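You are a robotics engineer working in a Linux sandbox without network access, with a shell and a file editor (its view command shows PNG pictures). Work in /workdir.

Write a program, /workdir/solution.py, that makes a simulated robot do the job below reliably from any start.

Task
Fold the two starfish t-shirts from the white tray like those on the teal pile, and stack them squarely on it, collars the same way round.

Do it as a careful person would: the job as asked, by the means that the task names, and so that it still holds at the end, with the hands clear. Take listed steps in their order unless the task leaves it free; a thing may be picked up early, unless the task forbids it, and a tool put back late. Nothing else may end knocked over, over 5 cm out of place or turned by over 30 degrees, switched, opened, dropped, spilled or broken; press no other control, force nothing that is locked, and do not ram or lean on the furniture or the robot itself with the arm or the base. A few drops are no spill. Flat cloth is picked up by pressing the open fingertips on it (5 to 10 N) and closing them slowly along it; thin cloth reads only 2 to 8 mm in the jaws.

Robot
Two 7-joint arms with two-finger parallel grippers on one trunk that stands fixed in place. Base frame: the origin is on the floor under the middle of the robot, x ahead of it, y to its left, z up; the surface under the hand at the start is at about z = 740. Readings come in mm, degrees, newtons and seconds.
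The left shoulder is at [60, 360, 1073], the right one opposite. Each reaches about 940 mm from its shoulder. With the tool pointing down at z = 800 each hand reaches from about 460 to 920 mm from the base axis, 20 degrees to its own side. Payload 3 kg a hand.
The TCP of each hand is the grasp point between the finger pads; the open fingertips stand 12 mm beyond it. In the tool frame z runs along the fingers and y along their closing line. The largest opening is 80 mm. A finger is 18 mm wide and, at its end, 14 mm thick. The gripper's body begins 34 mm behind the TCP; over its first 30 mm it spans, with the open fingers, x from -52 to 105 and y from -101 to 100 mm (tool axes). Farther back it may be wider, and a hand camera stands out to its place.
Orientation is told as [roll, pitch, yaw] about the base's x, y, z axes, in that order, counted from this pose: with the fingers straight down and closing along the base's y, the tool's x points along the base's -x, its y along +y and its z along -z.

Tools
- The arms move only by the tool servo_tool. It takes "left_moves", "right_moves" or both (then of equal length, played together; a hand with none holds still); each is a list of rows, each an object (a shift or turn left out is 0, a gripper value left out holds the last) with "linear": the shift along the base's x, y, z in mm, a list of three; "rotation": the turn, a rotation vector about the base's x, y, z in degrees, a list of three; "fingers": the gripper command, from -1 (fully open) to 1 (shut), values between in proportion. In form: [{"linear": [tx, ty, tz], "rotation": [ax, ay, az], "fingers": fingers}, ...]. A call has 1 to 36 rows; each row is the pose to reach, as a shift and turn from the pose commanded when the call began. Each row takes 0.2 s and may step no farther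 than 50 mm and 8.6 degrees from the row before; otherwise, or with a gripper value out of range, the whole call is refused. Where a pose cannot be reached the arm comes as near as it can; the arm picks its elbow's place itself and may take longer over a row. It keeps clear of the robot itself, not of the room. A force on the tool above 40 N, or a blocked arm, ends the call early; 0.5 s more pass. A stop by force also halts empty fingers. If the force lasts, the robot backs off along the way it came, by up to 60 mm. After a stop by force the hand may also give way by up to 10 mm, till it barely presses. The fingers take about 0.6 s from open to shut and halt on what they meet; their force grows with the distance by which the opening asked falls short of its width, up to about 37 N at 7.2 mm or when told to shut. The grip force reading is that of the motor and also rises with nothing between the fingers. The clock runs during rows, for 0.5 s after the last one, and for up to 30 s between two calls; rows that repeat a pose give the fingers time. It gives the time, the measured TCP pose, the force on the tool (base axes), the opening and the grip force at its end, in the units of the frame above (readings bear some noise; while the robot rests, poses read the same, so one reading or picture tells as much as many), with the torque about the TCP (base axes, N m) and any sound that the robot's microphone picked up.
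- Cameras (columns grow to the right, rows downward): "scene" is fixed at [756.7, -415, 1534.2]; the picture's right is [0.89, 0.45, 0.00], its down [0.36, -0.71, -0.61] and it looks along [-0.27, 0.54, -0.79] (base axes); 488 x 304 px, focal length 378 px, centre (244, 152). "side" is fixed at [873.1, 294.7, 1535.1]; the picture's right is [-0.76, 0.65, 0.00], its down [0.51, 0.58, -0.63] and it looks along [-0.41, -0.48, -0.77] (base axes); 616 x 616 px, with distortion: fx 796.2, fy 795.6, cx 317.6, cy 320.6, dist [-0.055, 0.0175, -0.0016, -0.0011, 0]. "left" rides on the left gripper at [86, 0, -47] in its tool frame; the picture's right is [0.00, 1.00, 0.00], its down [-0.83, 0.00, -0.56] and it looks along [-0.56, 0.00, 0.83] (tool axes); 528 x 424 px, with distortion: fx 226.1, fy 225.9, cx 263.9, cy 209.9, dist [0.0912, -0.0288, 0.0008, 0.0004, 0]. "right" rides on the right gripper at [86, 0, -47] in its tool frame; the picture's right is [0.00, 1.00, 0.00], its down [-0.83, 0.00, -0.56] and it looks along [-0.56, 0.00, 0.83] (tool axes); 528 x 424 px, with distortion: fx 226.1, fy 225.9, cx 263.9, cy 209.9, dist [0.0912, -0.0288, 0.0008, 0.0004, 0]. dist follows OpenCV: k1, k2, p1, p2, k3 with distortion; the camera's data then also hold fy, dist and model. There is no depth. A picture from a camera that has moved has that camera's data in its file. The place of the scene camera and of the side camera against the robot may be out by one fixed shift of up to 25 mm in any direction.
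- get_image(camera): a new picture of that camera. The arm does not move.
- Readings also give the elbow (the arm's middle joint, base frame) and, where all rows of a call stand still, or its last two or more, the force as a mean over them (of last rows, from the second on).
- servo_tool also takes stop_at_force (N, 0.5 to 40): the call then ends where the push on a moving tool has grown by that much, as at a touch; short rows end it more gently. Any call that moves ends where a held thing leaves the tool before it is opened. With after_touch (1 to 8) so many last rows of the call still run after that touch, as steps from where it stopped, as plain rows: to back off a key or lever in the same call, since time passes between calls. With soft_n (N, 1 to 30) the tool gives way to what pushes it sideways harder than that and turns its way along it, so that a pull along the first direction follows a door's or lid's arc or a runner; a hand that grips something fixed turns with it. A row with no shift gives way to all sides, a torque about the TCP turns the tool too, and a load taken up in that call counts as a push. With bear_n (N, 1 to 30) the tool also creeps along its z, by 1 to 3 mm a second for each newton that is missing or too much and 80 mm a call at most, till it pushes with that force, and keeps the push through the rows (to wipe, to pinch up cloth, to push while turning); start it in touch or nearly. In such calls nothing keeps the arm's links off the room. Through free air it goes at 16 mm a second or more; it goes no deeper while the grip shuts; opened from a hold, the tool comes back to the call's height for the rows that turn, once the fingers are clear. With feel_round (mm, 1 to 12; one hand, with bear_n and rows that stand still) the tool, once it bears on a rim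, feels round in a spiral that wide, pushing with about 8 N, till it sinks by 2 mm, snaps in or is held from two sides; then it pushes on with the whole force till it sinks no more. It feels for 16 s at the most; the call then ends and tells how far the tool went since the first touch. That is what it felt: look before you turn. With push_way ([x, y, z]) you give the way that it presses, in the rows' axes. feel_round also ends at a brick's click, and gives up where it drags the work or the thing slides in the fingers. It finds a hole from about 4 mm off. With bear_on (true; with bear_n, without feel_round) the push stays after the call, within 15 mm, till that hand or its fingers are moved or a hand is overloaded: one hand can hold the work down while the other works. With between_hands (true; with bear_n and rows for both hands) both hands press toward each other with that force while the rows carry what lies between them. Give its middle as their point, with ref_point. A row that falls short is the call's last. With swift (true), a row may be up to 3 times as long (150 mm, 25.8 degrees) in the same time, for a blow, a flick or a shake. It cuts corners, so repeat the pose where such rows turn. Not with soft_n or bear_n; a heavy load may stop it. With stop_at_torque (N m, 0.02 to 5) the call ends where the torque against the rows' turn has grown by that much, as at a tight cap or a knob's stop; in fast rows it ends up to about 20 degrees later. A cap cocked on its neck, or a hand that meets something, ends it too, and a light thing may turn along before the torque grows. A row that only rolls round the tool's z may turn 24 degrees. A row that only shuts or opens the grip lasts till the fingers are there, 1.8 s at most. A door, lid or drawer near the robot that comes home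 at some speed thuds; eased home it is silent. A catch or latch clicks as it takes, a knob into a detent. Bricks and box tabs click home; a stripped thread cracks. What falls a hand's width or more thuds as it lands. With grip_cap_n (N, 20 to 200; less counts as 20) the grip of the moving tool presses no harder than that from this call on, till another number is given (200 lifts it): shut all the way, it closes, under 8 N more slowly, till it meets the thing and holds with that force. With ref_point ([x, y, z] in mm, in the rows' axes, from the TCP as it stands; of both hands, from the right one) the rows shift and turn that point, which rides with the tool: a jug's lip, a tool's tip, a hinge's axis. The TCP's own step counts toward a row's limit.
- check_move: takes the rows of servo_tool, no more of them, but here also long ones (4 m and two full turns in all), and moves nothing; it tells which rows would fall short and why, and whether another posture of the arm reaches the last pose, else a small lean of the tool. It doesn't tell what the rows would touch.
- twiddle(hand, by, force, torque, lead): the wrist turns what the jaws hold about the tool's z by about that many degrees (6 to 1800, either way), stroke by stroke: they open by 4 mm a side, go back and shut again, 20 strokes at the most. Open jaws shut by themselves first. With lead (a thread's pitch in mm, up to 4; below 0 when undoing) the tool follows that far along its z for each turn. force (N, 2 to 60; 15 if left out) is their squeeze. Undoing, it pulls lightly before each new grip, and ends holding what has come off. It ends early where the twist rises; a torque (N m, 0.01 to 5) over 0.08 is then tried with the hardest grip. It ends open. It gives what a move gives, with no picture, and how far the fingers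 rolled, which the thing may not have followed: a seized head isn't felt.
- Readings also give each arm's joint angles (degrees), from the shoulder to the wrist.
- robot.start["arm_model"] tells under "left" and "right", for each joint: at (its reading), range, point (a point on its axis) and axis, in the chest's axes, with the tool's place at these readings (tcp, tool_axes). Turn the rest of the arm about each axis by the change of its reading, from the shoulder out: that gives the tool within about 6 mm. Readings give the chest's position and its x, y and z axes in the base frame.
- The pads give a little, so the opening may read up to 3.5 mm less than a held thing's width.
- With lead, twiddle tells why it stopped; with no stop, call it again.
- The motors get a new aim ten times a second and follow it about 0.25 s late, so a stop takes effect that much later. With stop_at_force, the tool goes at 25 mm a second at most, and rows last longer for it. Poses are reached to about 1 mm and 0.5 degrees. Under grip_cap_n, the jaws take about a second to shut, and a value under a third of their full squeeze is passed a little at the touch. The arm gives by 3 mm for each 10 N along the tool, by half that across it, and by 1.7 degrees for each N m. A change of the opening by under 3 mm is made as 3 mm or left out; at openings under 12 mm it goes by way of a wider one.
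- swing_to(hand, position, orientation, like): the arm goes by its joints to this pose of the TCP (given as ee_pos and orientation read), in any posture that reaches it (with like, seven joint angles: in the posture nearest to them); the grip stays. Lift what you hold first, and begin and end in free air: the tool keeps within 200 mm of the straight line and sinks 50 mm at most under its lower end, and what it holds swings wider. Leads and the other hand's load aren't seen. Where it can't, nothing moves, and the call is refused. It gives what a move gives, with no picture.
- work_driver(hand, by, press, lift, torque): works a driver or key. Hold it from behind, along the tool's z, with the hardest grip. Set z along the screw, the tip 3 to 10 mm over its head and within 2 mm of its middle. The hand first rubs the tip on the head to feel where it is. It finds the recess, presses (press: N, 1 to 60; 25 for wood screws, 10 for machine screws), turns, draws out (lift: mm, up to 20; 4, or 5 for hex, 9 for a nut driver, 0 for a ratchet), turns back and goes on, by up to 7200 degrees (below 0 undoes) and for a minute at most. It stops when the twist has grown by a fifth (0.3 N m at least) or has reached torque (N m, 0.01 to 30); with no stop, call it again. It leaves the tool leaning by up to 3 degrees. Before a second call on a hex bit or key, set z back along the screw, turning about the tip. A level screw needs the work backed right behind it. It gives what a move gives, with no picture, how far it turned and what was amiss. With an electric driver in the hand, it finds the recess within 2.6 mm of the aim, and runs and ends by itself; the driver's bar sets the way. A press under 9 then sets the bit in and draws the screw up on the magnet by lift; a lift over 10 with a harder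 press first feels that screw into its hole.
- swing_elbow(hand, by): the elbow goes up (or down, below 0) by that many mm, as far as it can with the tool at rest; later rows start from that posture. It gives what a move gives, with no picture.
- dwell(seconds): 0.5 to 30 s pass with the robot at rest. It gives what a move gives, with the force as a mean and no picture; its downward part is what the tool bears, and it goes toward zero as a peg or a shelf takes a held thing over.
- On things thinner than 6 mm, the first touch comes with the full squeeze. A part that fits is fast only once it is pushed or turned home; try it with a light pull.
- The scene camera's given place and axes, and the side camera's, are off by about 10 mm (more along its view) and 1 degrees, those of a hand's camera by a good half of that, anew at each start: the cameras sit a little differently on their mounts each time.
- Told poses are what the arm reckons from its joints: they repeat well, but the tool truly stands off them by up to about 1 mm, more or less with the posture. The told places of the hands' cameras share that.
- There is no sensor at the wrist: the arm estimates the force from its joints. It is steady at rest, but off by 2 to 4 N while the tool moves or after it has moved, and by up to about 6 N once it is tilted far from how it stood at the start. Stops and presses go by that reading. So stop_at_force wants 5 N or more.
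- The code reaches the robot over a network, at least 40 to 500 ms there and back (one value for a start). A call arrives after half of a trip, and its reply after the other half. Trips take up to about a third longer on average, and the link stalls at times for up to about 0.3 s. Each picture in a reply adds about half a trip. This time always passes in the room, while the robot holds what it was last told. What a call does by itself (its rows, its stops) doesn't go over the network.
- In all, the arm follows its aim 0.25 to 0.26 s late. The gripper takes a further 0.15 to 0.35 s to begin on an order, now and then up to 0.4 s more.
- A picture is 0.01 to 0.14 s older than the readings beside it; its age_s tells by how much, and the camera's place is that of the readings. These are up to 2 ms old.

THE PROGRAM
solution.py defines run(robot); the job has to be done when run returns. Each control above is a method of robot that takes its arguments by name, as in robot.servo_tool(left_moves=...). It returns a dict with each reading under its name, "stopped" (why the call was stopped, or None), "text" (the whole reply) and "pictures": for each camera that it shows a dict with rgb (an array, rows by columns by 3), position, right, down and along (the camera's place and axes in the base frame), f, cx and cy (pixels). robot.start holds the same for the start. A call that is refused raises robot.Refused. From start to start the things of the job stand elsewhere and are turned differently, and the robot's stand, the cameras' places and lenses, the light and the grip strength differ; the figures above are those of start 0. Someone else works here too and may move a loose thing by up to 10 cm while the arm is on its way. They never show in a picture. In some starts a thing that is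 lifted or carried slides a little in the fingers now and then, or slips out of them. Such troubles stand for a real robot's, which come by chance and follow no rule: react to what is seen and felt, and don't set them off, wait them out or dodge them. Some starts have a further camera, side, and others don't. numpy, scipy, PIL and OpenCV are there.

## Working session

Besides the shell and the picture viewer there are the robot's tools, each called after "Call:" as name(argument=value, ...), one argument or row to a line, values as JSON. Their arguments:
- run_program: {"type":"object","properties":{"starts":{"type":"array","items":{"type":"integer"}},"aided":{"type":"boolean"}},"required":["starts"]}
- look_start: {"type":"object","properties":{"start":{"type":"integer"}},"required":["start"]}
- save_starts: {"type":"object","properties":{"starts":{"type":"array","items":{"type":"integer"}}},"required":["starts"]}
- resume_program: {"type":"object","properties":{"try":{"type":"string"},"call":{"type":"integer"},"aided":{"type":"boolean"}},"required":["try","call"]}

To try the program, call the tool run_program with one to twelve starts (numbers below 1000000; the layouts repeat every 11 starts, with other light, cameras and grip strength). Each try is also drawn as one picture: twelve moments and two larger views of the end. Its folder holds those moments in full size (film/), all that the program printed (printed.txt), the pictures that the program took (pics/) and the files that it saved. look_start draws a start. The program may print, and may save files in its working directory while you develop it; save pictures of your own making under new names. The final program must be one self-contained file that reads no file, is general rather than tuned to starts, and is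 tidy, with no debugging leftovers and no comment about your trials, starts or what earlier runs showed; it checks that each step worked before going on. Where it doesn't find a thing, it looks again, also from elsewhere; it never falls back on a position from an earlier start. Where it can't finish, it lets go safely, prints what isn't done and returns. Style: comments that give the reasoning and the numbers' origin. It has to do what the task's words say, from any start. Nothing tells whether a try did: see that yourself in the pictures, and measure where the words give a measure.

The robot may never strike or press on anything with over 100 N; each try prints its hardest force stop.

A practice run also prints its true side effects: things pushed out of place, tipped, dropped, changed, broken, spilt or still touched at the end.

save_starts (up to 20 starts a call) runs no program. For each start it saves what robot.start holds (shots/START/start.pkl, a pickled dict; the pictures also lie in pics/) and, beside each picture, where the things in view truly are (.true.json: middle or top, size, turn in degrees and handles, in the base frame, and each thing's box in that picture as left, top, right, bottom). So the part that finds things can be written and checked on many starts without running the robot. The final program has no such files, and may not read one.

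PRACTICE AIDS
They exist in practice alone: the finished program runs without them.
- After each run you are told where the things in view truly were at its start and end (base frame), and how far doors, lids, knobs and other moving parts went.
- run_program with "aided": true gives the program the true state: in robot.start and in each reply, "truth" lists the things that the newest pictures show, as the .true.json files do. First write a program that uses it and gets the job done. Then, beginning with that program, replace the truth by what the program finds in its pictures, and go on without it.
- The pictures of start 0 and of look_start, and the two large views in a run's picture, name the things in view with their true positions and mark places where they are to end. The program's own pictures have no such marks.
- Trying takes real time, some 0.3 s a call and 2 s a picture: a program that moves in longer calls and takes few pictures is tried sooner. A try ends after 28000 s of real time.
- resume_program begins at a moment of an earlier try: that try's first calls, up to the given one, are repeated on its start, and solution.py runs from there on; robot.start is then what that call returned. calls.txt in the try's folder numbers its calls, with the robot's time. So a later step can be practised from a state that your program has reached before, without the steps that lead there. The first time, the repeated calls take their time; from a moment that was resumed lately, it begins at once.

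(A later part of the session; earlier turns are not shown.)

Call:
run_program(
  starts=[20,21,22,23,24,25],
  aided=true,
)

```text
start 20: the program ran to its end; ended at 201 s after 93 calls; force stops 0; side effects: tee blue is still touched; picture: runs/018_start20/film.png
truly, at the start (base frame, mm): orange t-shirt middle [373.0, 3.0, 780.0], its own corners (two of the hem, then the upper outer ends) [[457.0, 14.0, 751.0], [378.0, 36.0, 746.0], [307.0, 77.0, 747.0], [398.0, -78.0, 751.0]], the middle of its top edge [289.0, -26.0, 755.0], 19% lying open; blue t-shirt middle [786.0, 53.0, 770.0], its own corners (two of the hem, then the upper outer ends) [[834.0, 73.0, 742.0], [820.0, 13.0, 741.0], [798.0, -27.0, 741.0], [756.0, 83.0, 741.0]], the middle of its top edge [798.0, -5.0, 768.0], 20% lying open; blue gift tray middle [608.0, 440.0, 755.0], turned -90.0 degrees; t-shirt tray middle [460.0, 0.0, 762.0], turned -96.0 degrees
truly, at the end (base frame, mm): orange t-shirt middle [876.0, -238.0, 776.0], its own corners (two of the hem, then the upper outer ends) [[900.0, -326.0, 750.0], [914.0, -243.0, 746.0], [943.0, -160.0, 748.0], [800.0, -276.0, 751.0]], the middle of its top edge [839.0, -161.0, 754.0], 20% lying open; blue t-shirt middle [300.0, -91.0, 939.0], its own corners (two of the hem, then the upper outer ends) [[258.0, -104.0, 911.0], [314.0, 84.0, 1050.0], [258.0, 29.0, 778.0], [320.0, -285.0, 1029.0]], the middle of its top edge [284.0, -187.0, 840.0], 29% lying open
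pinch_and_follow n= 5 t=146.4 dt=2.7 real=2 |l [666, -18, 836] F=[0, 0, 0] g=29.9 |r [662, -227, 836] F=[-1, 0, 1] g=29.9
 75 _pi/pinch                    n= 2 t=148.2 dt=1.8 real=7 |l [666, -16, 759] F=[1, -2, 1] g=29.9 |r [662, -230, 758] F=[-2, 0, 0] g=29.9
 76 _pi/pinch                    n= 5 t=154.7 dt=6.5 real=127 |l [666, -18, 754] F=[-2, 1, 7] g=4.0 |r [662, -229, 754] F=[-1, 2, 7] g=2.2
 77 hang_and_lay/pinch_and_follow n=14 t=158.8 dt=4.1 real=74 |l [280, -14, 1122] F=[-1, -1, 0] g=4.0 |r [279, -225, 1121] F=[1, 0, 1] g=2.2
 78 hang_and_lay/stretch_and_lay n= 8 t=160.7 dt=1.9 real=28 |l [280, -1, 1123] F=[-1, -4, 1] g=4.0 |r [280, -239, 1123] F=[0, 4, 1] g=2.2
 79 hang_and_lay/stretch_and_lay n=13 t=163.9 dt=3.2 real=50 |l [655, -4, 766] F=[-2, -2, 1] g=4.0 |r [654, -236, 765] F=[0, 2, 1] g=2.2
 80 stretch_and_lay/put_down     n= 1 t=165.1 dt=1.2 real=31 |l [655, -2, 765] F=[-2, 0, 1] g=29.9 |r [655, -237, 764] F=[0, 0, 1] g=30.2
 81 stretch_and_lay/put_down     n= 2 t=166.9 dt=1.8 real=11 |l [654, -2, 846] F=[0, 0, 0] g=29.9 |r [655, -237, 845] F=[0, 1, 0] g=30.2
 82 spread/find                  n= 5 t=168.5 dt=1.6 real=2 |l [410, 210, 974] F=[1, 0, 1] g=29.9 |r [573, -121, 1143] F=[2, -1, -1] g=79.9
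  VIEW 10 blue area=106 at [ 516. -126.] cut=False
  LIE ov=0.917 up=False at [ 520. -124.] ang=0 fold=270,184 {'shoulder': (2, 2), 'hem': (0, 0), 'sleeve': (0, 0)}
  FLAT False ov=0.875 off=[18. -3.] ang=1 [5, 22, 31, 11, 19, 36]
 84 spread/shake_out             n= 5 t=171.2 dt=2.7 real=3 |l [354, -2, 837] F=[0, -1, 1] g=29.9 |r [518, -459, 1022] F=[0, 2, 0] g=79.9
 85 _pi/pinch                    n= 2 t=172.2 dt=1.0 real=4 |l [354, -2, 764] F=[0, 0, 1] g=29.9
 86 _pi/pinch                    n= 7 t=179.1 dt=6.9 real=115 |l [354, -2, 754] F=[0, 0, 8] g=3.2
 87 spread/shake_out             n=27 t=185.1 dt=6.0 real=104 |l [510, 80, 988] F=[-1, -1, 0] g=3.2
 88 spread/shake_out             n= 3 t=186.3 dt=1.2 real=22 |r [541, -207, 1065] F=[1, 2, 2] g=79.9
  VIEW 11 blue area=31 at [525. -53.] cut=False
 90 spread/shake_out             n= 4 t=188.5 dt=2.2 real=38 |r [538, -213, 835] F=[-1, 1, 0] g=30.2
 91 _pi/pinch                    n= 2 t=189.6 dt=1.1 real=18 |r [538, -214, 763] F=[-1, 0, 1] g=30.2
 92 _pi/pinch                    n= 7 t=196.4 dt=6.8 real=134 |r [539, -213, 756] F=[-1, 1, 7] g=2.9
 93 spread/shake_out             n=19 t=200.8 dt=4.4 real=102 |l [316, 98, 1054] F=[1, -1, -1] g=3.2 |r [315, -278, 1051] F=[-2, 1, 0] g=2.9
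time limit

start 21: the program ran to its end; ended at 201 s after 93 calls; force stops 0; side effects: tee blue is still touched; picture: runs/018_start21/film.png
truly, at the start (base frame, mm): orange t-shirt middle [371.0, -201.0, 780.0], its own corners (two of the hem, then the upper outer ends) [[452.0, -175.0, 751.0], [370.0, -168.0, 746.0], [293.0, -140.0, 747.0], [410.0, -277.0, 751.0]], the middle of its top edge [294.0, -245.0, 755.0], 19% lying open; blue t-shirt middle [800.0, -137.0, 770.0], its own corners (two of the hem, then the upper outer ends) [[841.0, -104.0, 742.0], [843.0, -166.0, 741.0], [831.0, -211.0, 741.0], [763.0, -114.0, 741.0]], the middle of its top edge [826.0, -189.0, 768.0], 20% lying open; t-shirt tray middle [457.0, -188.0, 762.0], turned -86.0 degrees; blue gift tray middle [608.0, 290.0, 755.0], turned -90.0 degrees
truly, at the end (base frame, mm): orange t-shirt middle [876.0, -385.0, 776.0], its own corners (two of the hem, then the upper outer ends) [[900.0, -472.0, 750.0], [915.0, -390.0, 746.0], [943.0, -306.0, 748.0], [800.0, -423.0, 751.0]], the middle of its top edge [839.0, -308.0, 754.0], 20% lying open; blue t-shirt middle [482.0, -94.0, 746.0], its own corners (two of the hem, then the upper outer ends) [[544.0, 97.0, 742.0], [320.0, 32.0, 739.0], [306.0, -167.0, 753.0], [716.0, -126.0, 750.0]], the middle of its top edge [515.0, -250.0, 742.0], 80% lying open; t-shirt tray middle [886.0, -476.0, 762.0], turned 180.0 degrees
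6 |l [620, 109, 845] F=[0, 1, -1] g=29.8 |r [619, -383, 846] F=[0, -1, -1] g=30.4
 76 spread/find                  n= 5 t=160.2 dt=2.4 real=2 |l [412, 161, 975] F=[-1, 0, -1] g=29.8 |r [573, -170, 1144] F=[2, 0, 0] g=80.0
  VIEW 10 blue area=69 at [ 537. -127.] cut=False
  LIE ov=0.896 up=True at [ 599. -124.] ang=-135 fold=308,46 {'shoulder': (0, 2), 'hem': (0, 2), 'sleeve': (0, 2)}
  CAN True 38 
 79 hang_and_lay/pinch_and_follow n=10 t=164.9 dt=4.7 real=4 |l [599, 93, 835] F=[0, 0, 0] g=29.8 |r [396, -33, 835] F=[2, 0, -2] g=30.1
 80 _pi/pinch                    n= 2 t=166.0 dt=1.1 real=12 |l [600, 93, 760] F=[1, 1, 0] g=29.8 |r [396, -35, 760] F=[0, 0, 0] g=30.1
 81 _pi/pinch                    n= 5 t=172.4 dt=6.4 real=145 |l [601, 91, 756] F=[1, 0, 8] g=3.5 |r [395, -34, 755] F=[3, 1, 7] g=2.6
 82 hang_and_lay/pinch_and_follow n=18 t=176.6 dt=4.2 real=84 |l [763, 3, 1170] F=[1, 2, -1] g=3.3 |r [764, -238, 1173] F=[1, 0, -1] g=2.4
 83 hang_and_lay/stretch_and_lay n=12 t=179.3 dt=2.7 real=42 |l [765, 36, 1174] F=[0, -2, -2] g=3.3 |r [765, -272, 1174] F=[1, 2, -3] g=2.4
 84 hang_and_lay/stretch_and_lay n=16 t=183.2 dt=3.9 real=74 |l [340, 33, 764] F=[1, -3, 0] g=3.3 |r [340, -270, 766] F=[1, 3, -1] g=2.4
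 85 stretch_and_lay/put_down     n= 1 t=188.8 dt=5.6 real=94 |l [340, 34, 765] F=[0, 1, 0] g=30.2 |r [341, -270, 765] F=[0, 0, -1] g=30.4
 86 stretch_and_lay/put_down     n= 2 t=190.7 dt=1.9 real=41 |l [340, 34, 844] F=[0, 1, 0] g=30.2 |r [341, -270, 845] F=[0, 0, -1] g=30.4
 87 spread/find                  n= 5 t=193.3 dt=2.6 real=3 |l [410, 160, 975] F=[0, 0, -1] g=30.2 |r [571, -169, 1145] F=[1, 0, -2] g=80.0
  VIEW 11 blue area=93 at [ 488. -100.] cut=False
  LIE ov=0.874 up=True at [484. -81.] ang=-80 fold=271,144 {'shoulder': (2, 2), 'hem': (0, 0), 'sleeve': (2, 0)}
  CAN False -34 
  CAN False 7 right hand would fall short: row 10, 11, 12 (row 10: joint 7 at its end (1 is at the shoulder); short by 2.0 mm and 26.0 degrees; another posture of the arm reaches the l
  CAN False 35 right hand would fall short: row 10, 11, 12 (row 10: the arm would meet the other arm; short by 3.0 mm and 31.0 degrees; another posture of the arm reaches the last pose)
  CAN True 13 
 92 hang_and_lay/pinch_and_follow n=11 t=198.5 dt=5.2 real=4 |l [616, -192, 835] F=[0, 2, 0] g=30.2 |r [402, -226, 835] F=[-1, -1, 0] g=29.7
 93 _pi/pinch                    n= 2 t=200.6 dt=2.1 real=20 |l [616, -191, 760] F=[0, 1, 0] g=30.2 |r [399, -229, 760] F=[0, -1, 0] g=29.7
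time limit

start 22: the program ran to its end; ended at 202 s after 85 calls; force stops 0; side effects: tee blue is still touched; picture: runs/018_start22/film.png
truly, at the start (base frame, mm): orange t-shirt middle [366.0, -182.0, 780.0], its own corners (two of the hem, then the upper outer ends) [[451.0, -178.0, 751.0], [374.0, -150.0, 746.0], [308.0, -102.0, 747.0], [383.0, -265.0, 751.0]], the middle of its top edge [281.0, -203.0, 755.0], 19% lying open; blue t-shirt middle [805.0, -101.0, 770.0], its own corners (two of the hem, then the upper outer ends) [[844.0, -67.0, 742.0], [849.0, -128.0, 741.0], [840.0, -174.0, 741.0], [767.0, -81.0, 741.0]], the middle of its top edge [834.0, -152.0, 768.0], 20% lying open; t-shirt tray middle [452.0, -193.0, 762.0], turned -102.0 degrees; blue gift tray middle [608.0, 340.0, 755.0], turned -90.0 degrees
truly, at the end (base frame, mm): orange t-shirt middle [877.0, -336.0, 776.0], its own corners (two of the hem, then the upper outer ends) [[902.0, -424.0, 750.0], [915.0, -341.0, 746.0], [943.0, -258.0, 748.0], [801.0, -374.0, 751.0]], the middle of its top edge [839.0, -260.0, 754.0], 20% lying open; blue t-shirt middle [541.0, -183.0, 749.0], its own corners (two of the hem, then the upper outer ends) [[370.0, -301.0, 759.0], [386.0, -40.0, 742.0], [648.0, -7.0, 747.0], [628.0, -373.0, 748.0]], the middle of its top edge [597.0, -189.0, 750.0], 68% lying open; t-shirt tray middle [887.0, -427.0, 762.0], turned 180.0 degrees; blue gift tray middle [608.0, 340.0, 755.0], turned -90.0 degrees
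h_and_follow n=14 t=150.7 dt=4.4 real=29 |l [280, -90, 1121] F=[0, -2, 1] g=4.2 |r [279, -309, 1121] F=[-1, 1, -1] g=3.4
 67 hang_and_lay/stretch_and_lay n= 7 t=152.8 dt=2.1 real=44 |l [279, -76, 1124] F=[2, -4, 1] g=4.2 |r [280, -325, 1123] F=[0, 3, -2] g=3.4
 68 hang_and_lay/stretch_and_lay n=13 t=156.2 dt=3.4 real=68 |l [654, -79, 766] F=[0, -3, 1] g=4.2 |r [656, -321, 766] F=[0, 3, 0] g=3.4
 69 stretch_and_lay/put_down     n= 1 t=158.4 dt=2.2 real=32 |l [655, -77, 765] F=[0, -1, 1] g=30.0 |r [655, -321, 765] F=[1, 0, -1] g=30.4
 70 stretch_and_lay/put_down     n= 2 t=159.7 dt=1.3 real=22 |l [655, -78, 845] F=[1, 0, 3] g=30.0 |r [655, -322, 846] F=[0, 0, 0] g=30.4
 71 spread/find                  n= 5 t=161.8 dt=2.1 real=3 |l [410, 131, 975] F=[0, -1, 1] g=30.0 |r [571, -198, 1144] F=[0, 0, -2] g=80.2
  VIEW 9 blue area=107 at [ 517. -201.] cut=False
  LIE ov=0.934 up=False at [ 535. -214.] ang=3 fold=188,144 {'shoulder': (2, 0), 'hem': (2, 0), 'sleeve': (0, 0)}
  FLAT False ov=0.875 off=[20. -0.] ang=1 [4, 27, 27, 11, 9, 55]
 73 spread/shake_out             n= 4 t=165.0 dt=3.2 real=3 |l [584, -16, 835] F=[0, 0, 0] g=30.0 |r [520, -542, 1020] F=[-1, 0, -1] g=80.2
 74 _pi/pinch                    n= 2 t=166.4 dt=1.4 real=9 |l [584, -16, 764] F=[1, 0, 1] g=30.0
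 75 _pi/pinch                    n= 7 t=169.0 dt=2.6 real=41 |l [584, -17, 758] F=[2, 0, 6] g=3.4
 76 spread/shake_out             n=30 t=176.0 dt=7.0 real=115 |l [510, 1, 988] F=[0, 0, 0] g=3.0
 77 spread/shake_out             n= 3 t=178.1 dt=2.1 real=38 |r [541, -288, 1064] F=[0, -2, -3] g=80.2
  VIEW 10 blue area=31 at [ 504. -126.] cut=False
 79 spread/shake_out             n= 3 t=181.4 dt=3.3 real=63 |r [486, -254, 834] F=[1, -1, 0] g=29.6
 80 _pi/pinch                    n= 2 t=182.6 dt=1.2 real=20 |r [486, -256, 765] F=[0, 1, -1] g=29.6
 81 _pi/pinch                    n= 7 t=189.7 dt=7.1 real=146 |r [486, -256, 755] F=[0, 0, 7] g=3.4
 82 spread/shake_out             n=16 t=193.7 dt=4.0 real=96 |l [315, 4, 1054] F=[1, 0, -2] g=3.0 |r [315, -344, 1052] F=[1, 0, -1] g=3.0
 83 shake_out/stretch_and_lay    n=20 t=196.8 dt=3.1 real=74 |l [315, 40, 1055] F=[1, -1, 2] g=3.0 |r [315, -380, 1054] F=[-1, 2, -1] g=3.0
 84 shake_out/stretch_and_lay    n=12 t=200.0 dt=3.2 real=82 |l [619, 36, 766] F=[-1, -2, 1] g=3.0 |r [620, -376, 765] F=[0, 2, -1] g=3.0
 85 stretch_and_lay/put_down     n= 1 t=201.4 dt=1.4 real=54 |l [620, 38, 764] F=[-1, -1, 0] g=30.0 |r [620, -377, 765] F=[0, 0, -2] g=30.0
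time limit

start 23: the program ran to its end; ended at 204 s after 101 calls; force stops 0; side effects: none; picture: runs/018_start23/film.png
truly, at the start (base frame, mm): orange t-shirt middle [398.0, -178.0, 780.0], its own corners (two of the hem, then the upper outer ends) [[483.0, -175.0, 751.0], [407.0, -145.0, 746.0], [341.0, -97.0, 747.0], [414.0, -261.0, 751.0]], the middle of its top edge [312.0, -197.0, 755.0], 19% lying open; blue t-shirt middle [809.0, -132.0, 770.0], its own corners (two of the hem, then the upper outer ends) [[854.0, -106.0, 742.0], [847.0, -167.0, 741.0], [830.0, -210.0, 741.0], [775.0, -105.0, 741.0]], the middle of its top edge [828.0, -188.0, 768.0], 20% lying open; blue gift tray middle [608.0, 290.0, 755.0], turned -90.0 degrees; t-shirt tray middle [484.0, -190.0, 762.0], turned -102.0 degrees
truly, at the end (base frame, mm): orange t-shirt middle [560.0, -104.0, 746.0], its own corners (two of the hem, then the upper outer ends) [[600.0, 113.0, 752.0], [470.0, -99.0, 752.0], [664.0, -286.0, 744.0], [396.0, -2.0, 742.0]], the middle of its top edge [463.0, -218.0, 742.0], 62% lying open; blue t-shirt middle [809.0, -132.0, 770.0], its own corners (two of the hem, then the upper outer ends) [[854.0, -106.0, 742.0], [847.0, -167.0, 741.0], [830.0, -210.0, 741.0], [775.0, -105.0, 741.0]], the middle of its top edge [828.0, -188.0, 768.0], 20% lying open; blue gift tray middle [608.0, 290.0, 755.0], turned -90.0 degrees
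lay/put_down     n= 2 t=154.0 dt=1.0 real=5 |l [619, 49, 845] F=[0, 0, -1] g=30.0 |r [619, -323, 844] F=[-2, 0, -1] g=30.0
 82 spread/find                  n= 5 t=155.6 dt=1.6 real=2 |l [409, 161, 974] F=[0, -2, -1] g=30.0 |r [572, -168, 1145] F=[-2, 0, -1] g=80.0
  VIEW 13 orange area=52 at [ 564. -132.] cut=False
  LIE ov=0.822 up=True at [ 648. -116.] ang=91 fold=180,-2 {'shoulder': (1, 1), 'hem': (0, 0), 'sleeve': (0, 0)}
 84 spread/shake_out             n= 5 t=158.9 dt=3.3 real=7 |l [516, -262, 836] F=[0, -1, -1] g=30.0 |r [520, -507, 1020] F=[-1, -1, 0] g=80.0
 85 _pi/pinch                    n= 2 t=160.0 dt=1.1 real=21 |l [515, -262, 764] F=[0, -1, -2] g=30.0
 86 _pi/pinch                    n= 7 t=166.8 dt=6.8 real=105 |l [518, -262, 756] F=[1, 0, 6] g=3.0
 87 spread/shake_out             n=22 t=171.9 dt=5.1 real=91 |l [509, 33, 985] F=[0, 0, -1] g=2.8
 88 spread/shake_out             n= 3 t=173.2 dt=1.3 real=19 |r [541, -253, 1065] F=[-1, 1, -1] g=80.0
  VIEW 14 orange area=31 at [ 504. -108.] cut=False
 90 spread/shake_out             n= 4 t=175.7 dt=2.5 real=25 |r [462, -235, 835] F=[-2, 2, 0] g=30.4
 91 _pi/pinch                    n= 2 t=176.7 dt=1.0 real=20 |r [462, -233, 764] F=[0, 0, 1] g=30.4
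 92 _pi/pinch                    n= 7 t=183.5 dt=6.8 real=109 |r [462, -233, 755] F=[-2, 2, 7] g=2.8
 93 spread/shake_out             n=18 t=188.4 dt=4.9 real=96 |l [315, 38, 1054] F=[0, 0, -1] g=2.8 |r [315, -316, 1053] F=[-2, 1, 0] g=2.8
 94 shake_out/stretch_and_lay    n=19 t=192.4 dt=4.0 real=68 |l [315, 95, 1055] F=[0, -4, -1] g=2.9 |r [315, -372, 1055] F=[-2, 4, -1] g=2.9
 95 shake_out/stretch_and_lay    n=12 t=195.4 dt=3.0 real=65 |l [620, 92, 766] F=[-1, -2, 1] g=2.8 |r [620, -368, 766] F=[-1, 5, 0] g=2.9
 96 stretch_and_lay/put_down     n= 1 t=196.6 dt=1.2 real=13 |l [620, 93, 765] F=[0, 0, 0] g=29.8 |r [620, -369, 765] F=[-1, 2, -1] g=29.9
 97 stretch_and_lay/put_down     n= 2 t=197.7 dt=1.1 real=26 |l [620, 92, 845] F=[0, 0, -2] g=29.8 |r [620, -369, 845] F=[-2, -1, 2] g=29.9
 98 spread/find                  n= 5 t=199.5 dt=1.8 real=7 |l [410, 162, 974] F=[0, -1, -2] g=29.8 |r [572, -168, 1144] F=[-2, 2, 0] g=80.0
  VIEW 15 orange area=71 at [ 548. -110.] cut=False
  LIE ov=0.897 up=False at [ 605. -108.] ang=-140 fold=305,46 {'shoulder': (2, 2), 'hem': (0, 2), 'sleeve': (0, 2)}
  CAN True 11 
101 hang_and_lay/pinch_and_follow n=10 t=204.0 dt=4.5 real=5 |l [601, 103, 836] F=[1, -1, -2] g=29.8 |r [413, 0, 835] F=[-1, 1, 0] g=29.8
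time limit

start 24: the program ran to its end; ended at 200 s after 97 calls; force stops 0; side effects: tee tray was pushed out of place; tee blue is still touched; picture: runs/018_start24/film.png
truly, at the start (base frame, mm): orange t-shirt middle [392.0, -329.0, 780.0], its own corners (two of the hem, then the upper outer ends) [[467.0, -290.0, 751.0], [385.0, -296.0, 746.0], [305.0, -280.0, 747.0], [441.0, -397.0, 751.0]], the middle of its top edge [322.0, -383.0, 755.0], 19% lying open; blue t-shirt middle [827.0, -184.0, 770.0], its own corners (two of the hem, then the upper outer ends) [[877.0, -168.0, 742.0], [857.0, -226.0, 741.0], [830.0, -265.0, 741.0], [800.0, -150.0, 741.0]], the middle of its top edge [833.0, -243.0, 768.0], 20% lying open; t-shirt tray middle [474.0, -303.0, 762.0], turned -77.0 degrees; blue gift tray middle [608.0, 240.0, 755.0], turned -90.0 degrees
truly, at the end (base frame, mm): orange t-shirt middle [876.0, -445.0, 776.0], its own corners (two of the hem, then the upper outer ends) [[900.0, -533.0, 750.0], [914.0, -450.0, 746.0], [943.0, -368.0, 748.0], [800.0, -483.0, 751.0]], the middle of its top edge [839.0, -369.0, 754.0], 19% lying open; blue t-shirt middle [522.0, -266.0, 745.0], its own corners (two of the hem, then the upper outer ends) [[324.0, -359.0, 743.0], [331.0, -204.0, 755.0], [614.0, -272.0, 763.0], [615.0, -444.0, 741.0]], the middle of its top edge [695.0, -246.0, 742.0], 74% lying open; t-shirt tray middle [886.0, -536.0, 762.0], turned 180.0 degrees
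, 100, 975] F=[2, -2, 1] g=30.5 |r [573, -230, 1145] F=[2, -1, 1] g=80.1
  VIEW 10 blue area=93 at [ 514. -270.] cut=False
  REFIT ov=0.972 at [ 529. -232.] ang=-0 crease [94. 85.]
  CAN False 31 left hand would fall short: row 12, 13 (row 12: the arm would meet the other arm; short by 4.0 mm and 0.0 degrees; another posture of the arm reaches the last pose)
right
  CAN False 24 left hand would fall short: row 12, 13 (row 12: the arm would meet the other arm; short by 10.0 mm and 0.0 degrees; another posture of the arm reaches the last pose)
righ
Setback: the hands can't reach this fold
 84 fold/let_go                  n= 1 t=179.0 dt=3.1 real=2 |l [409, 99, 975] F=[2, -2, 1] g=40.6 |r [572, -230, 1145] F=[0, 0, 1] g=40.0
 85 fold/let_go                  n= 1 t=180.1 dt=1.1 real=1 |l [409, 99, 975] F=[1, -2, 1] g=40.6 |r [572, -230, 1145] F=[0, 0, 1] g=40.0
 86 fold/find                    n= 1 t=181.6 dt=1.5 real=1 |l [410, 100, 975] F=[1, -2, 1] g=40.6 |r [572, -230, 1144] F=[1, 0, 1] g=80.1
  VIEW 11 blue area=93 at [ 514. -270.] cut=False
  REFIT ov=0.980 at [ 529. -232.] ang=-0 crease [89. 90.]
  CAN False 32 left hand would fall short: row 13 (row 13: the arm would meet the other arm; short by 8.0 mm and 0.0 degrees; another posture of the arm reaches the last pose)
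right han
  CAN False 25 left hand would fall short: row 13 (row 13: the arm would meet the other arm; short by 8.0 mm and 0.0 degrees; another posture of the arm reaches the last pose)
right han
Setback: the hands can't reach this fold
 90 fold/let_go                  n= 1 t=185.2 dt=3.6 real=2 |l [410, 100, 975] F=[1, -2, 1] g=40.6 |r [572, -230, 1144] F=[0, 0, 1] g=40.0
 91 fold/let_go                  n= 1 t=186.2 dt=1.0 real=1 |l [410, 100, 975] F=[1, -2, 1] g=40.6 |r [572, -230, 1144] F=[0, 0, 1] g=40.0
 92 fold/find                    n= 1 t=187.7 dt=1.5 real=2 |l [410, 100, 975] F=[1, -1, 0] g=40.6 |r [572, -230, 1144] F=[0, 0, 1] g=80.1
  VIEW 12 blue area=93 at [ 514. -270.] cut=False
  REFIT ov=0.980 at [ 529. -232.] ang=-0 crease [87. 88.]
  CAN True 31 
 95 fold_over/pinch_and_follow   n= 9 t=192.3 dt=4.6 real=5 |l [342, -356, 837] F=[-1, -1, 1] g=30.5 |r [607, -440, 836] F=[0, 2, 2] g=30.2
 96 _pi/pinch                    n= 2 t=193.6 dt=1.3 real=9 |l [342, -357, 758] F=[1, -1, 0] g=30.5 |r [606, -443, 759] F=[-1, 0, 0] g=30.2
 97 _pi/pinch                    n= 5 t=200.3 dt=6.7 real=119 |l [343, -358, 756] F=[1, 0, 7] g=6.2 |r [606, -443, 755] F=[-1, 2, 8] g=2.8
time limit

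start 25: the program ran to its end; ended at 203 s after 97 calls; force stops 0; side effects: tee orange is still touched; picture: runs/018_start25/film.png
truly, at the start (base frame, mm): orange t-shirt middle [383.0, -241.0, 780.0], its own corners (two of the hem, then the upper outer ends) [[467.0, -236.0, 751.0], [390.0, -208.0, 746.0], [323.0, -162.0, 746.0], [401.0, -324.0, 751.0]], the middle of its top edge [297.0, -264.0, 755.0], 19% lying open; blue t-shirt middle [818.0, -176.0, 770.0], its own corners (two of the hem, then the upper outer ends) [[870.0, -172.0, 742.0], [837.0, -224.0, 741.0], [802.0, -255.0, 741.0], [799.0, -136.0, 741.0]], the middle of its top edge [810.0, -234.0, 768.0], 20% lying open; t-shirt tray middle [469.0, -250.0, 762.0], turned -101.0 degrees; blue gift tray middle [608.0, 240.0, 755.0], turned -90.0 degrees
truly, at the end (base frame, mm): orange t-shirt middle [529.0, -232.0, 747.0], its own corners (two of the hem, then the upper outer ends) [[600.0, -13.0, 742.0], [432.0, -74.0, 742.0], [430.0, -373.0, 741.0], [484.0, -249.0, 761.0]], the middle of its top edge [622.0, -395.0, 742.0], 69% lying open; blue t-shirt middle [818.0, -176.0, 770.0], its own corners (two of the hem, then the upper outer ends) [[870.0, -172.0, 742.0], [837.0, -224.0, 741.0], [802.0, -255.0, 741.0], [799.0, -136.0, 741.0]], the middle of its top edge [810.0, -234.0, 768.0], 20% lying open; blue gift tray middle [608.0, 240.0, 755.0], turned -90.0 degrees
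ea=80 at [ 517. -150.] cut=False
  LIE ov=0.903 up=False at [ 580. -144.] ang=6 fold=89,70 {'shoulder': (0, 0), 'hem': (0, 2), 'sleeve': (0, 0)}
 78 spread/shake_out             n= 4 t=152.4 dt=2.5 real=3 |l [409, -296, 835] F=[-1, -1, 0] g=30.3 |r [519, -560, 1021] F=[-3, 0, -1] g=79.9
 79 _pi/pinch                    n= 2 t=153.6 dt=1.2 real=23 |l [411, -296, 764] F=[0, 0, -2] g=30.3
 80 _pi/pinch                    n= 7 t=160.3 dt=6.7 real=108 |l [412, -297, 755] F=[-1, 2, 7] g=2.4
 81 spread/shake_out             n=24 t=165.7 dt=5.4 real=121 |l [509, -18, 986] F=[1, 1, -1] g=1.4
 82 spread/shake_out             n= 3 t=166.9 dt=1.2 real=15 |r [542, -307, 1064] F=[-2, 0, -1] g=79.9
  VIEW 11 orange area=30 at [ 535. -153.] cut=False
 84 spread/shake_out             n= 3 t=168.8 dt=1.9 real=37 |r [572, -260, 836] F=[-2, 0, 0] g=30.3
 85 _pi/pinch                    n= 2 t=169.8 dt=1.0 real=10 |r [572, -260, 764] F=[0, -2, 1] g=30.3
 86 _pi/pinch                    n= 7 t=176.5 dt=6.7 real=159 |r [573, -260, 759] F=[-2, -1, 7] g=2.4
 87 spread/shake_out             n=20 t=181.9 dt=5.4 real=113 |l [315, -22, 1055] F=[0, 0, 0] g=1.4 |r [315, -359, 1051] F=[-1, 0, -2] g=2.4
 88 shake_out/stretch_and_lay    n=21 t=184.2 dt=2.3 real=37 |l [315, 4, 1055] F=[1, -3, -1] g=1.4 |r [316, -384, 1053] F=[-2, 4, -1] g=2.4
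 89 shake_out/stretch_and_lay    n=12 t=187.2 dt=3.0 real=38 |l [620, 0, 766] F=[0, -4, 0] g=1.4 |r [619, -381, 765] F=[-1, 2, -1] g=2.4
 90 stretch_and_lay/put_down     n= 1 t=189.1 dt=1.9 real=58 |l [621, 2, 765] F=[-1, 0, 0] g=30.3 |r [619, -381, 765] F=[-1, 0, -2] g=30.6
 91 stretch_and_lay/put_down     n= 2 t=190.2 dt=1.1 real=12 |l [620, 2, 845] F=[-1, 0, -1] g=30.3 |r [618, -380, 845] F=[-2, -2, 0] g=30.6
 92 spread/find                  n= 5 t=192.6 dt=2.4 real=2 |l [411, 108, 974] F=[1, 1, 0] g=30.3 |r [572, -222, 1144] F=[-2, 0, -1] g=79.6
  VIEW 12 orange area=79 at [ 528. -204.] cut=False
  LIE ov=0.915 up=False at [ 584. -196.] ang=85 fold=181,57 {'shoulder': (2, 0), 'hem': (2, 0), 'sleeve': (0, 0)}
  CAN True 142 
 95 hang_and_lay/pinch_and_follow n= 5 t=195.9 dt=3.3 real=4 |l [486, -55, 836] F=[-2, 0, -1] g=30.3 |r [442, -369, 835] F=[-1, -1, 1] g=29.6
 96 _pi/pinch                    n= 2 t=197.0 dt=1.1 real=14 |l [486, -56, 760] F=[1, 1, -2] g=30.3 |r [442, -370, 760] F=[-1, 0, 0] g=29.6
 97 _pi/pinch                    n= 5 t=203.4 dt=6.4 real=156 |l [487, -57, 754] F=[0, 1, 7] g=2.7 |r [442, -370, 755] F=[-1, -1, 7] g=3.7
time limit
```

```bash
cd /workdir; ls; wc -l src/*.py dev/*.py; cat src/p0.py src/p1.py
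```

```text
__pycache__
dev
pics
runs
shots
solution.py
src
start0
tmp
    64 src/p0.py
   173 src/p1.py
   119 src/p2.py
   218 src/p3.py
   452 src/p4.py
    43 dev/base.py
    19 dev/dbg.py
    91 dev/exp1.py
    20 dev/exp10.py
    28 dev/exp11.py
    57 dev/exp2.py
    91 dev/exp3.py
    91 dev/exp4.py
    19 dev/exp5.py
    25 dev/exp6.py
    25 dev/exp7.py
    22 dev/exp8.py
    30 dev/exp9.py
    20 dev/fit1.py
    24 dev/kin.py
   126 dev/lib1.py
    44 dev/lib2.py
    63 dev/mock.py
    16 dev/mont.py
   106 dev/trace.py
    28 dev/vis.py
     7 dev/w1.py
  2021 total
"""Fold the two starfish T-shirts and stack them on the teal pile.

Plan: the tray stands where both arms reach, so it is slid aside and put back last.
Each shirt is shaken out, laid face down by its shoulders, folded at both sides and
then collar over hem. Only the right arm reaches the pile, and a packet that hangs
from one pinch creases, so the packet is drawn over the table and up onto the pile.

Lengths are in mm and angles in degrees, in the base frame.
"""
import cv2
import numpy as np
from scipy import ndimage
from scipy.optimize import minimize
from scipy.spatial.distance import cdist
from scipy.spatial.transform import Rotation

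TABLE = 740.0
HANDS = ("left", "right")


class Setback(Exception):
    """A step didn't work; looking again and redoing it may help."""


class Stuck(Exception):
    """Redoing the step won't help."""


def unit(v):
    v = np.asarray(v, float)
    return v / max(np.linalg.norm(v), 1e-9)


def way(angle):
    """The level unit vector with this heading."""
    return np.array([np.cos(np.radians(angle)), np.sin(np.radians(angle))])


def heading(v):
    return float(np.degrees(np.arctan2(v[1], v[0])))


def wrap(angle, period=360.0):
    return (angle + period / 2) % period - period / 2


def distance(a, b):
    return float(np.linalg.norm(np.asarray(a, float) - b))


class Frame:
    """A frame on the table: coordinates are (across, to the left; along, the heading)."""

    def __init__(self, origin, angle):
        self.origin, self.angle = np.array(origin, float), wrap(angle)
        self.left, self.along = way(angle + 90), way(angle)

    def world(self, points):
        return self.origin + np.asarray(points, float) @ np.array([self.left, self.along])

    def local(self, points):
        return (np.asarray(points, float) - self.origin) @ np.array([self.left, self.along]).T


# ---------------------------------------------------------------- seeing

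CELL = 2.0  # mm per cell of a top view: about one pixel of a hand camera 450 mm up
CORNER, EXTENT = np.array([200.0, -1400.0]), np.array([840.0, 1900.0])  # both tables
TRAY_SIZE, TRAY_RIM = np.array([190.0, 360.0]), TABLE + 45


def project(picture, points):
    """Pixels of base-frame points (OpenCV's lens model); far outside if not in view."""
    ray = points - picture["position"]
    depth = np.maximum(ray @ picture["along"], 1e-3)
    x, y = ray @ picture["right"] / depth, ray @ picture["down"] / depth
    k1, k2, p1, p2, k3 = picture.get("dist", np.zeros(5))
    r2 = np.minimum(x * x + y * y, 2.6)  # beyond the picture's corners the polynomial turns back
    gain = 1 + k1 * r2 + k2 * r2 ** 2 + k3 * r2 ** 3
    u = x * gain + 2 * p1 * x * y + p2 * (r2 + 2 * x * x)
    v = y * gain + p1 * (r2 + 2 * y * y) + 2 * p2 * x * y
    pixels = [picture["f"] * u + picture["cx"], picture.get("fy", picture["f"]) * v + picture["cy"]]
    return np.clip(np.stack(pixels, -1), -1e4, 1e4).astype(np.float32)


def disc(radius):
    size = 2 * round(radius / CELL) + 1
    return cv2.getStructuringElement(cv2.MORPH_ELLIPSE, (size, size))


class TopView:
    """A picture redrawn as a map of the level plane at one height, with the table as white."""

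    def __init__(self, picture, height):
        x, y = np.meshgrid(*[np.arange(c, c + e, CELL) for c, e in zip(CORNER, EXTENT)], indexing="ij")
        self.y = y
        pixels = project(picture, np.stack([x, y, np.full_like(x, height)], -1))
        rows, columns = picture["rgb"].shape[:2]
        self.seen = ((pixels > 2) & (pixels < [columns - 3, rows - 3])).all(-1)
        # The offset keeps the colour ratios of dark, grainy pixels near grey.
        rgb = cv2.remap(picture["rgb"], pixels, None, cv2.INTER_LINEAR).astype(np.float32) + 4
        grey = self.seen & (rgb.max(-1) < 1.25 * rgb.min(-1)) & (rgb.min(-1) > 50)
        self.rgb = rgb / (np.median(rgb[grey], axis=0) if grey.any() else 128.0)

    def mask(self, colour):
        """Each threshold lies about midway between the thing's ratio and its nearest rival's."""
        r, g, b = np.moveaxis(self.rgb, -1, 0)
        return self.seen & {
            "blue": (b > 1.45 * r) & (b > 1.2 * g) & (b > 0.2),
            "orange": (r > 1.6 * g) & (r > 2 * b) & (r > 0.3),
            "teal": (g > 1.4 * r) & (g > 0.92 * b) & (g > 0.2),
            "wood": (r > 1.25 * b) & (r < 1.45 * g) & (r > 0.6),
        }[colour]

    def patch(self, colour, y_max, convex=False):
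        """The largest patch of this colour to the right of y_max, or None.

        A folded shirt is taken as convex, since its print reaches to its very edge.
        """
        dyed = self.mask(colour) & (self.y < y_max)
        whole = cv2.morphologyEx(ndimage.median_filter(dyed.astype(np.uint8), 3), cv2.MORPH_CLOSE, disc(6))
        labels, count = ndimage.label(ndimage.binary_fill_holes(whole))
        sizes = np.bincount(labels.ravel(), minlength=2)[1:]
        if sizes.max() * CELL ** 2 < 4000:  # a fifth of a crumpled shirt
            return None
        mask = (labels == 1 + sizes.argmax()).astype(np.uint8)
        if convex:
            cv2.fillConvexPoly(mask, cv2.convexHull(cv2.findNonZero(mask)), 1)
        inner, mask = cv2.erode(mask, disc(12 if convex else 4)) > 0, mask > 0
        # Unlike table that shows through a hole, the white and yellow print is bright in green.
        printed = inner & ~dyed & (self.rgb[..., 1] > 1.4 * np.median(self.rgb[..., 1][mask]))
        return Patch(mask, printed, cut_off=(ndimage.binary_dilation(mask, iterations=2) & ~self.seen).any())

    def table_edge(self):
        """The y at which the grey table ends and the wooden one begins, or None."""
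        band = slice(*((np.array([400, 750]) - CORNER[0]) / CELL).astype(int))
        wooden = np.flatnonzero(self.mask("wood")[band].mean(0) > 0.5)
        return self.y[0, wooden[0]] - 15 if len(wooden) > 10 else None  # a 15 mm gap parts them

    def tray(self, y_max):
        """The tray's frame or None, from its rim: a thin bright line in a view of the rim's height."""
        light = np.log(self.rgb.min(-1))
        ridge = np.clip(cv2.GaussianBlur(light, (0, 0), 0.8) - cv2.GaussianBlur(light, (0, 0), 3), 0, 0.1)
        ridge *= ndimage.binary_erosion(self.seen, iterations=8) & (self.y < y_max)
        corners = np.array([(1, 1), (-1, 1), (-1, -1), (1, -1), (1, 1)]) * (TRAY_SIZE - 4) / 2
        rim = np.array([np.linspace(a, b, 60)[5:-5] for a, b in zip(corners, corners[1:])])
        coarse = cv2.resize(cv2.dilate(ridge, disc(2)), None, fx=0.5, fy=0.5, interpolation=cv2.INTER_AREA)
        guesses = []
        for angle in range(-90, 90, 2):
            stencil = np.zeros((111, 111), np.float32)
            i, j = np.rint(Frame((0, 0), angle).world(rim) / (2 * CELL) + 55).astype(int).reshape(-1, 2).T
            np.add.at(stencil, (i, j), 1)
            score = cv2.filter2D(coarse, -1, stencil, borderType=cv2.BORDER_CONSTANT)
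            cell = np.array(np.unravel_index(score.argmax(), score.shape))
            guesses.append((score.max(), *(CORNER + (2 * cell + 0.5) * CELL), angle))
        smooth = cv2.GaussianBlur(ridge, (0, 0), 1)

        def sides(x):
            cells = (Frame(x[:2], x[2]).world(rim) - CORNER) / CELL
            return ndimage.map_coordinates(smooth, np.moveaxis(cells, -1, 0), order=1).mean(-1)

        best = climb(lambda x: sides(x).sum(), max(guesses)[1:], (3, 3, 1))
        # Any long edge scores on one side; only the tray does on three.
        return Frame(best[:2], best[2]) if np.sort(sides(best))[1] > 0.02 else None


def climb(score, start, steps):
    """The nearest maximum of a score."""
    start = np.array(start, float)
    simplex = np.vstack([start, start + np.diag(steps)])
    options = dict(initial_simplex=simplex, xatol=0.3, fatol=1e-3, maxfev=300)
    return minimize(lambda x: -score(x), start, method="Nelder-Mead", options=options).x


class Patch:
    """A garment's silhouette on the table."""

    def __init__(self, mask, printed, cut_off):
        self.cut_off = cut_off
        self.points = CORNER + CELL * np.argwhere(mask)
        self.print_points = CORNER + CELL * np.argwhere(printed)
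        self.middle = self.points.mean(0)
        self.area = len(self.points) * CELL ** 2
        inside, outside = (cv2.distanceTransform(m.astype(np.uint8), cv2.DIST_L2, 5) for m in (mask, ~mask))
        self._depth = CELL * np.where(mask, inside - 0.5, 0.5 - outside)

    def depth(self, points):
        """How far inside the outline points lie; negative outside."""
        cells = (np.asarray(points, float) - CORNER) / CELL
        flat = ndimage.map_coordinates(self._depth, cells.reshape(-1, 2).T, order=1, mode="nearest")
        return flat.reshape(cells.shape[:-1])

    def inset(self, point, depth):
        """The point that lies so deep inside and nearest to the given one."""
        deep = self.points[np.abs(self.depth(self.points) - depth) < CELL]
        if len(deep) == 0:
            return self.middle
        return deep[np.linalg.norm(deep - point, axis=1).argmin()]

    def tip(self, direction):
        """A pinch at the end that sticks out farthest this way: its place and its way inward."""
        reach = self.points @ direction
        end = self.points[reach > reach.max() - 5].mean(0)
        near = self.points[np.linalg.norm(self.points - end, axis=1) < 50]
        inward = unit(near.mean(0) - end)
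        return self.inset(end + 18 * inward, 13), inward


def cross_cuts(x, y, places):
    """The least and the greatest x of a silhouette at each of these places along y."""
    return np.array([(x[band].min(), x[band].max()) for band in np.abs(y - np.array(places)[:, None]) < 5])


class Packet:
    """A folded shirt, print up. Its frame is at its middle and heads toward the collar."""

    def __init__(self, patch):
        # The starfish lies toward the folded edge, which tells the collar's end of the box.
        self.printed = len(patch.print_points) * CELL ** 2 > 1000
        toward_collar = heading(patch.middle - patch.print_points.mean(0)) if self.printed else 0.0
        box_angle = cv2.minAreaRect(patch.points.astype(np.float32))[2]
        frame = Frame(patch.middle, toward_collar + wrap(box_angle - toward_collar, 90))
        # The two sides need not be parallel: the axis is the line midway between them.
        x, y = frame.local(patch.points).T
        cuts = np.linspace(*np.percentile(y, [12, 75]), 9)
        sides = cross_cuts(x, y, cuts)
        slope, offset = np.polyfit(cuts, sides.mean(1), 1)
        frame = Frame(frame.world((offset, 0)), frame.angle + np.degrees(np.arctan(slope)))
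        x, y = frame.local(patch.points).T
        fold = np.median([y[np.abs(x - c) < 5].min() for c in np.linspace(-0.3, 0.3, 7) * np.ptp(x)])
        collar = np.percentile(y, 99.7)
        self.frame = Frame(frame.world((0, (fold + collar) / 2)), frame.angle)
        self.width, self.length = np.median(np.ptp(sides, axis=1)) + CELL, collar - fold + CELL
        self.fill = patch.area / (self.width * self.length)
        self.overhang = np.abs(x).max() - self.width / 2
```

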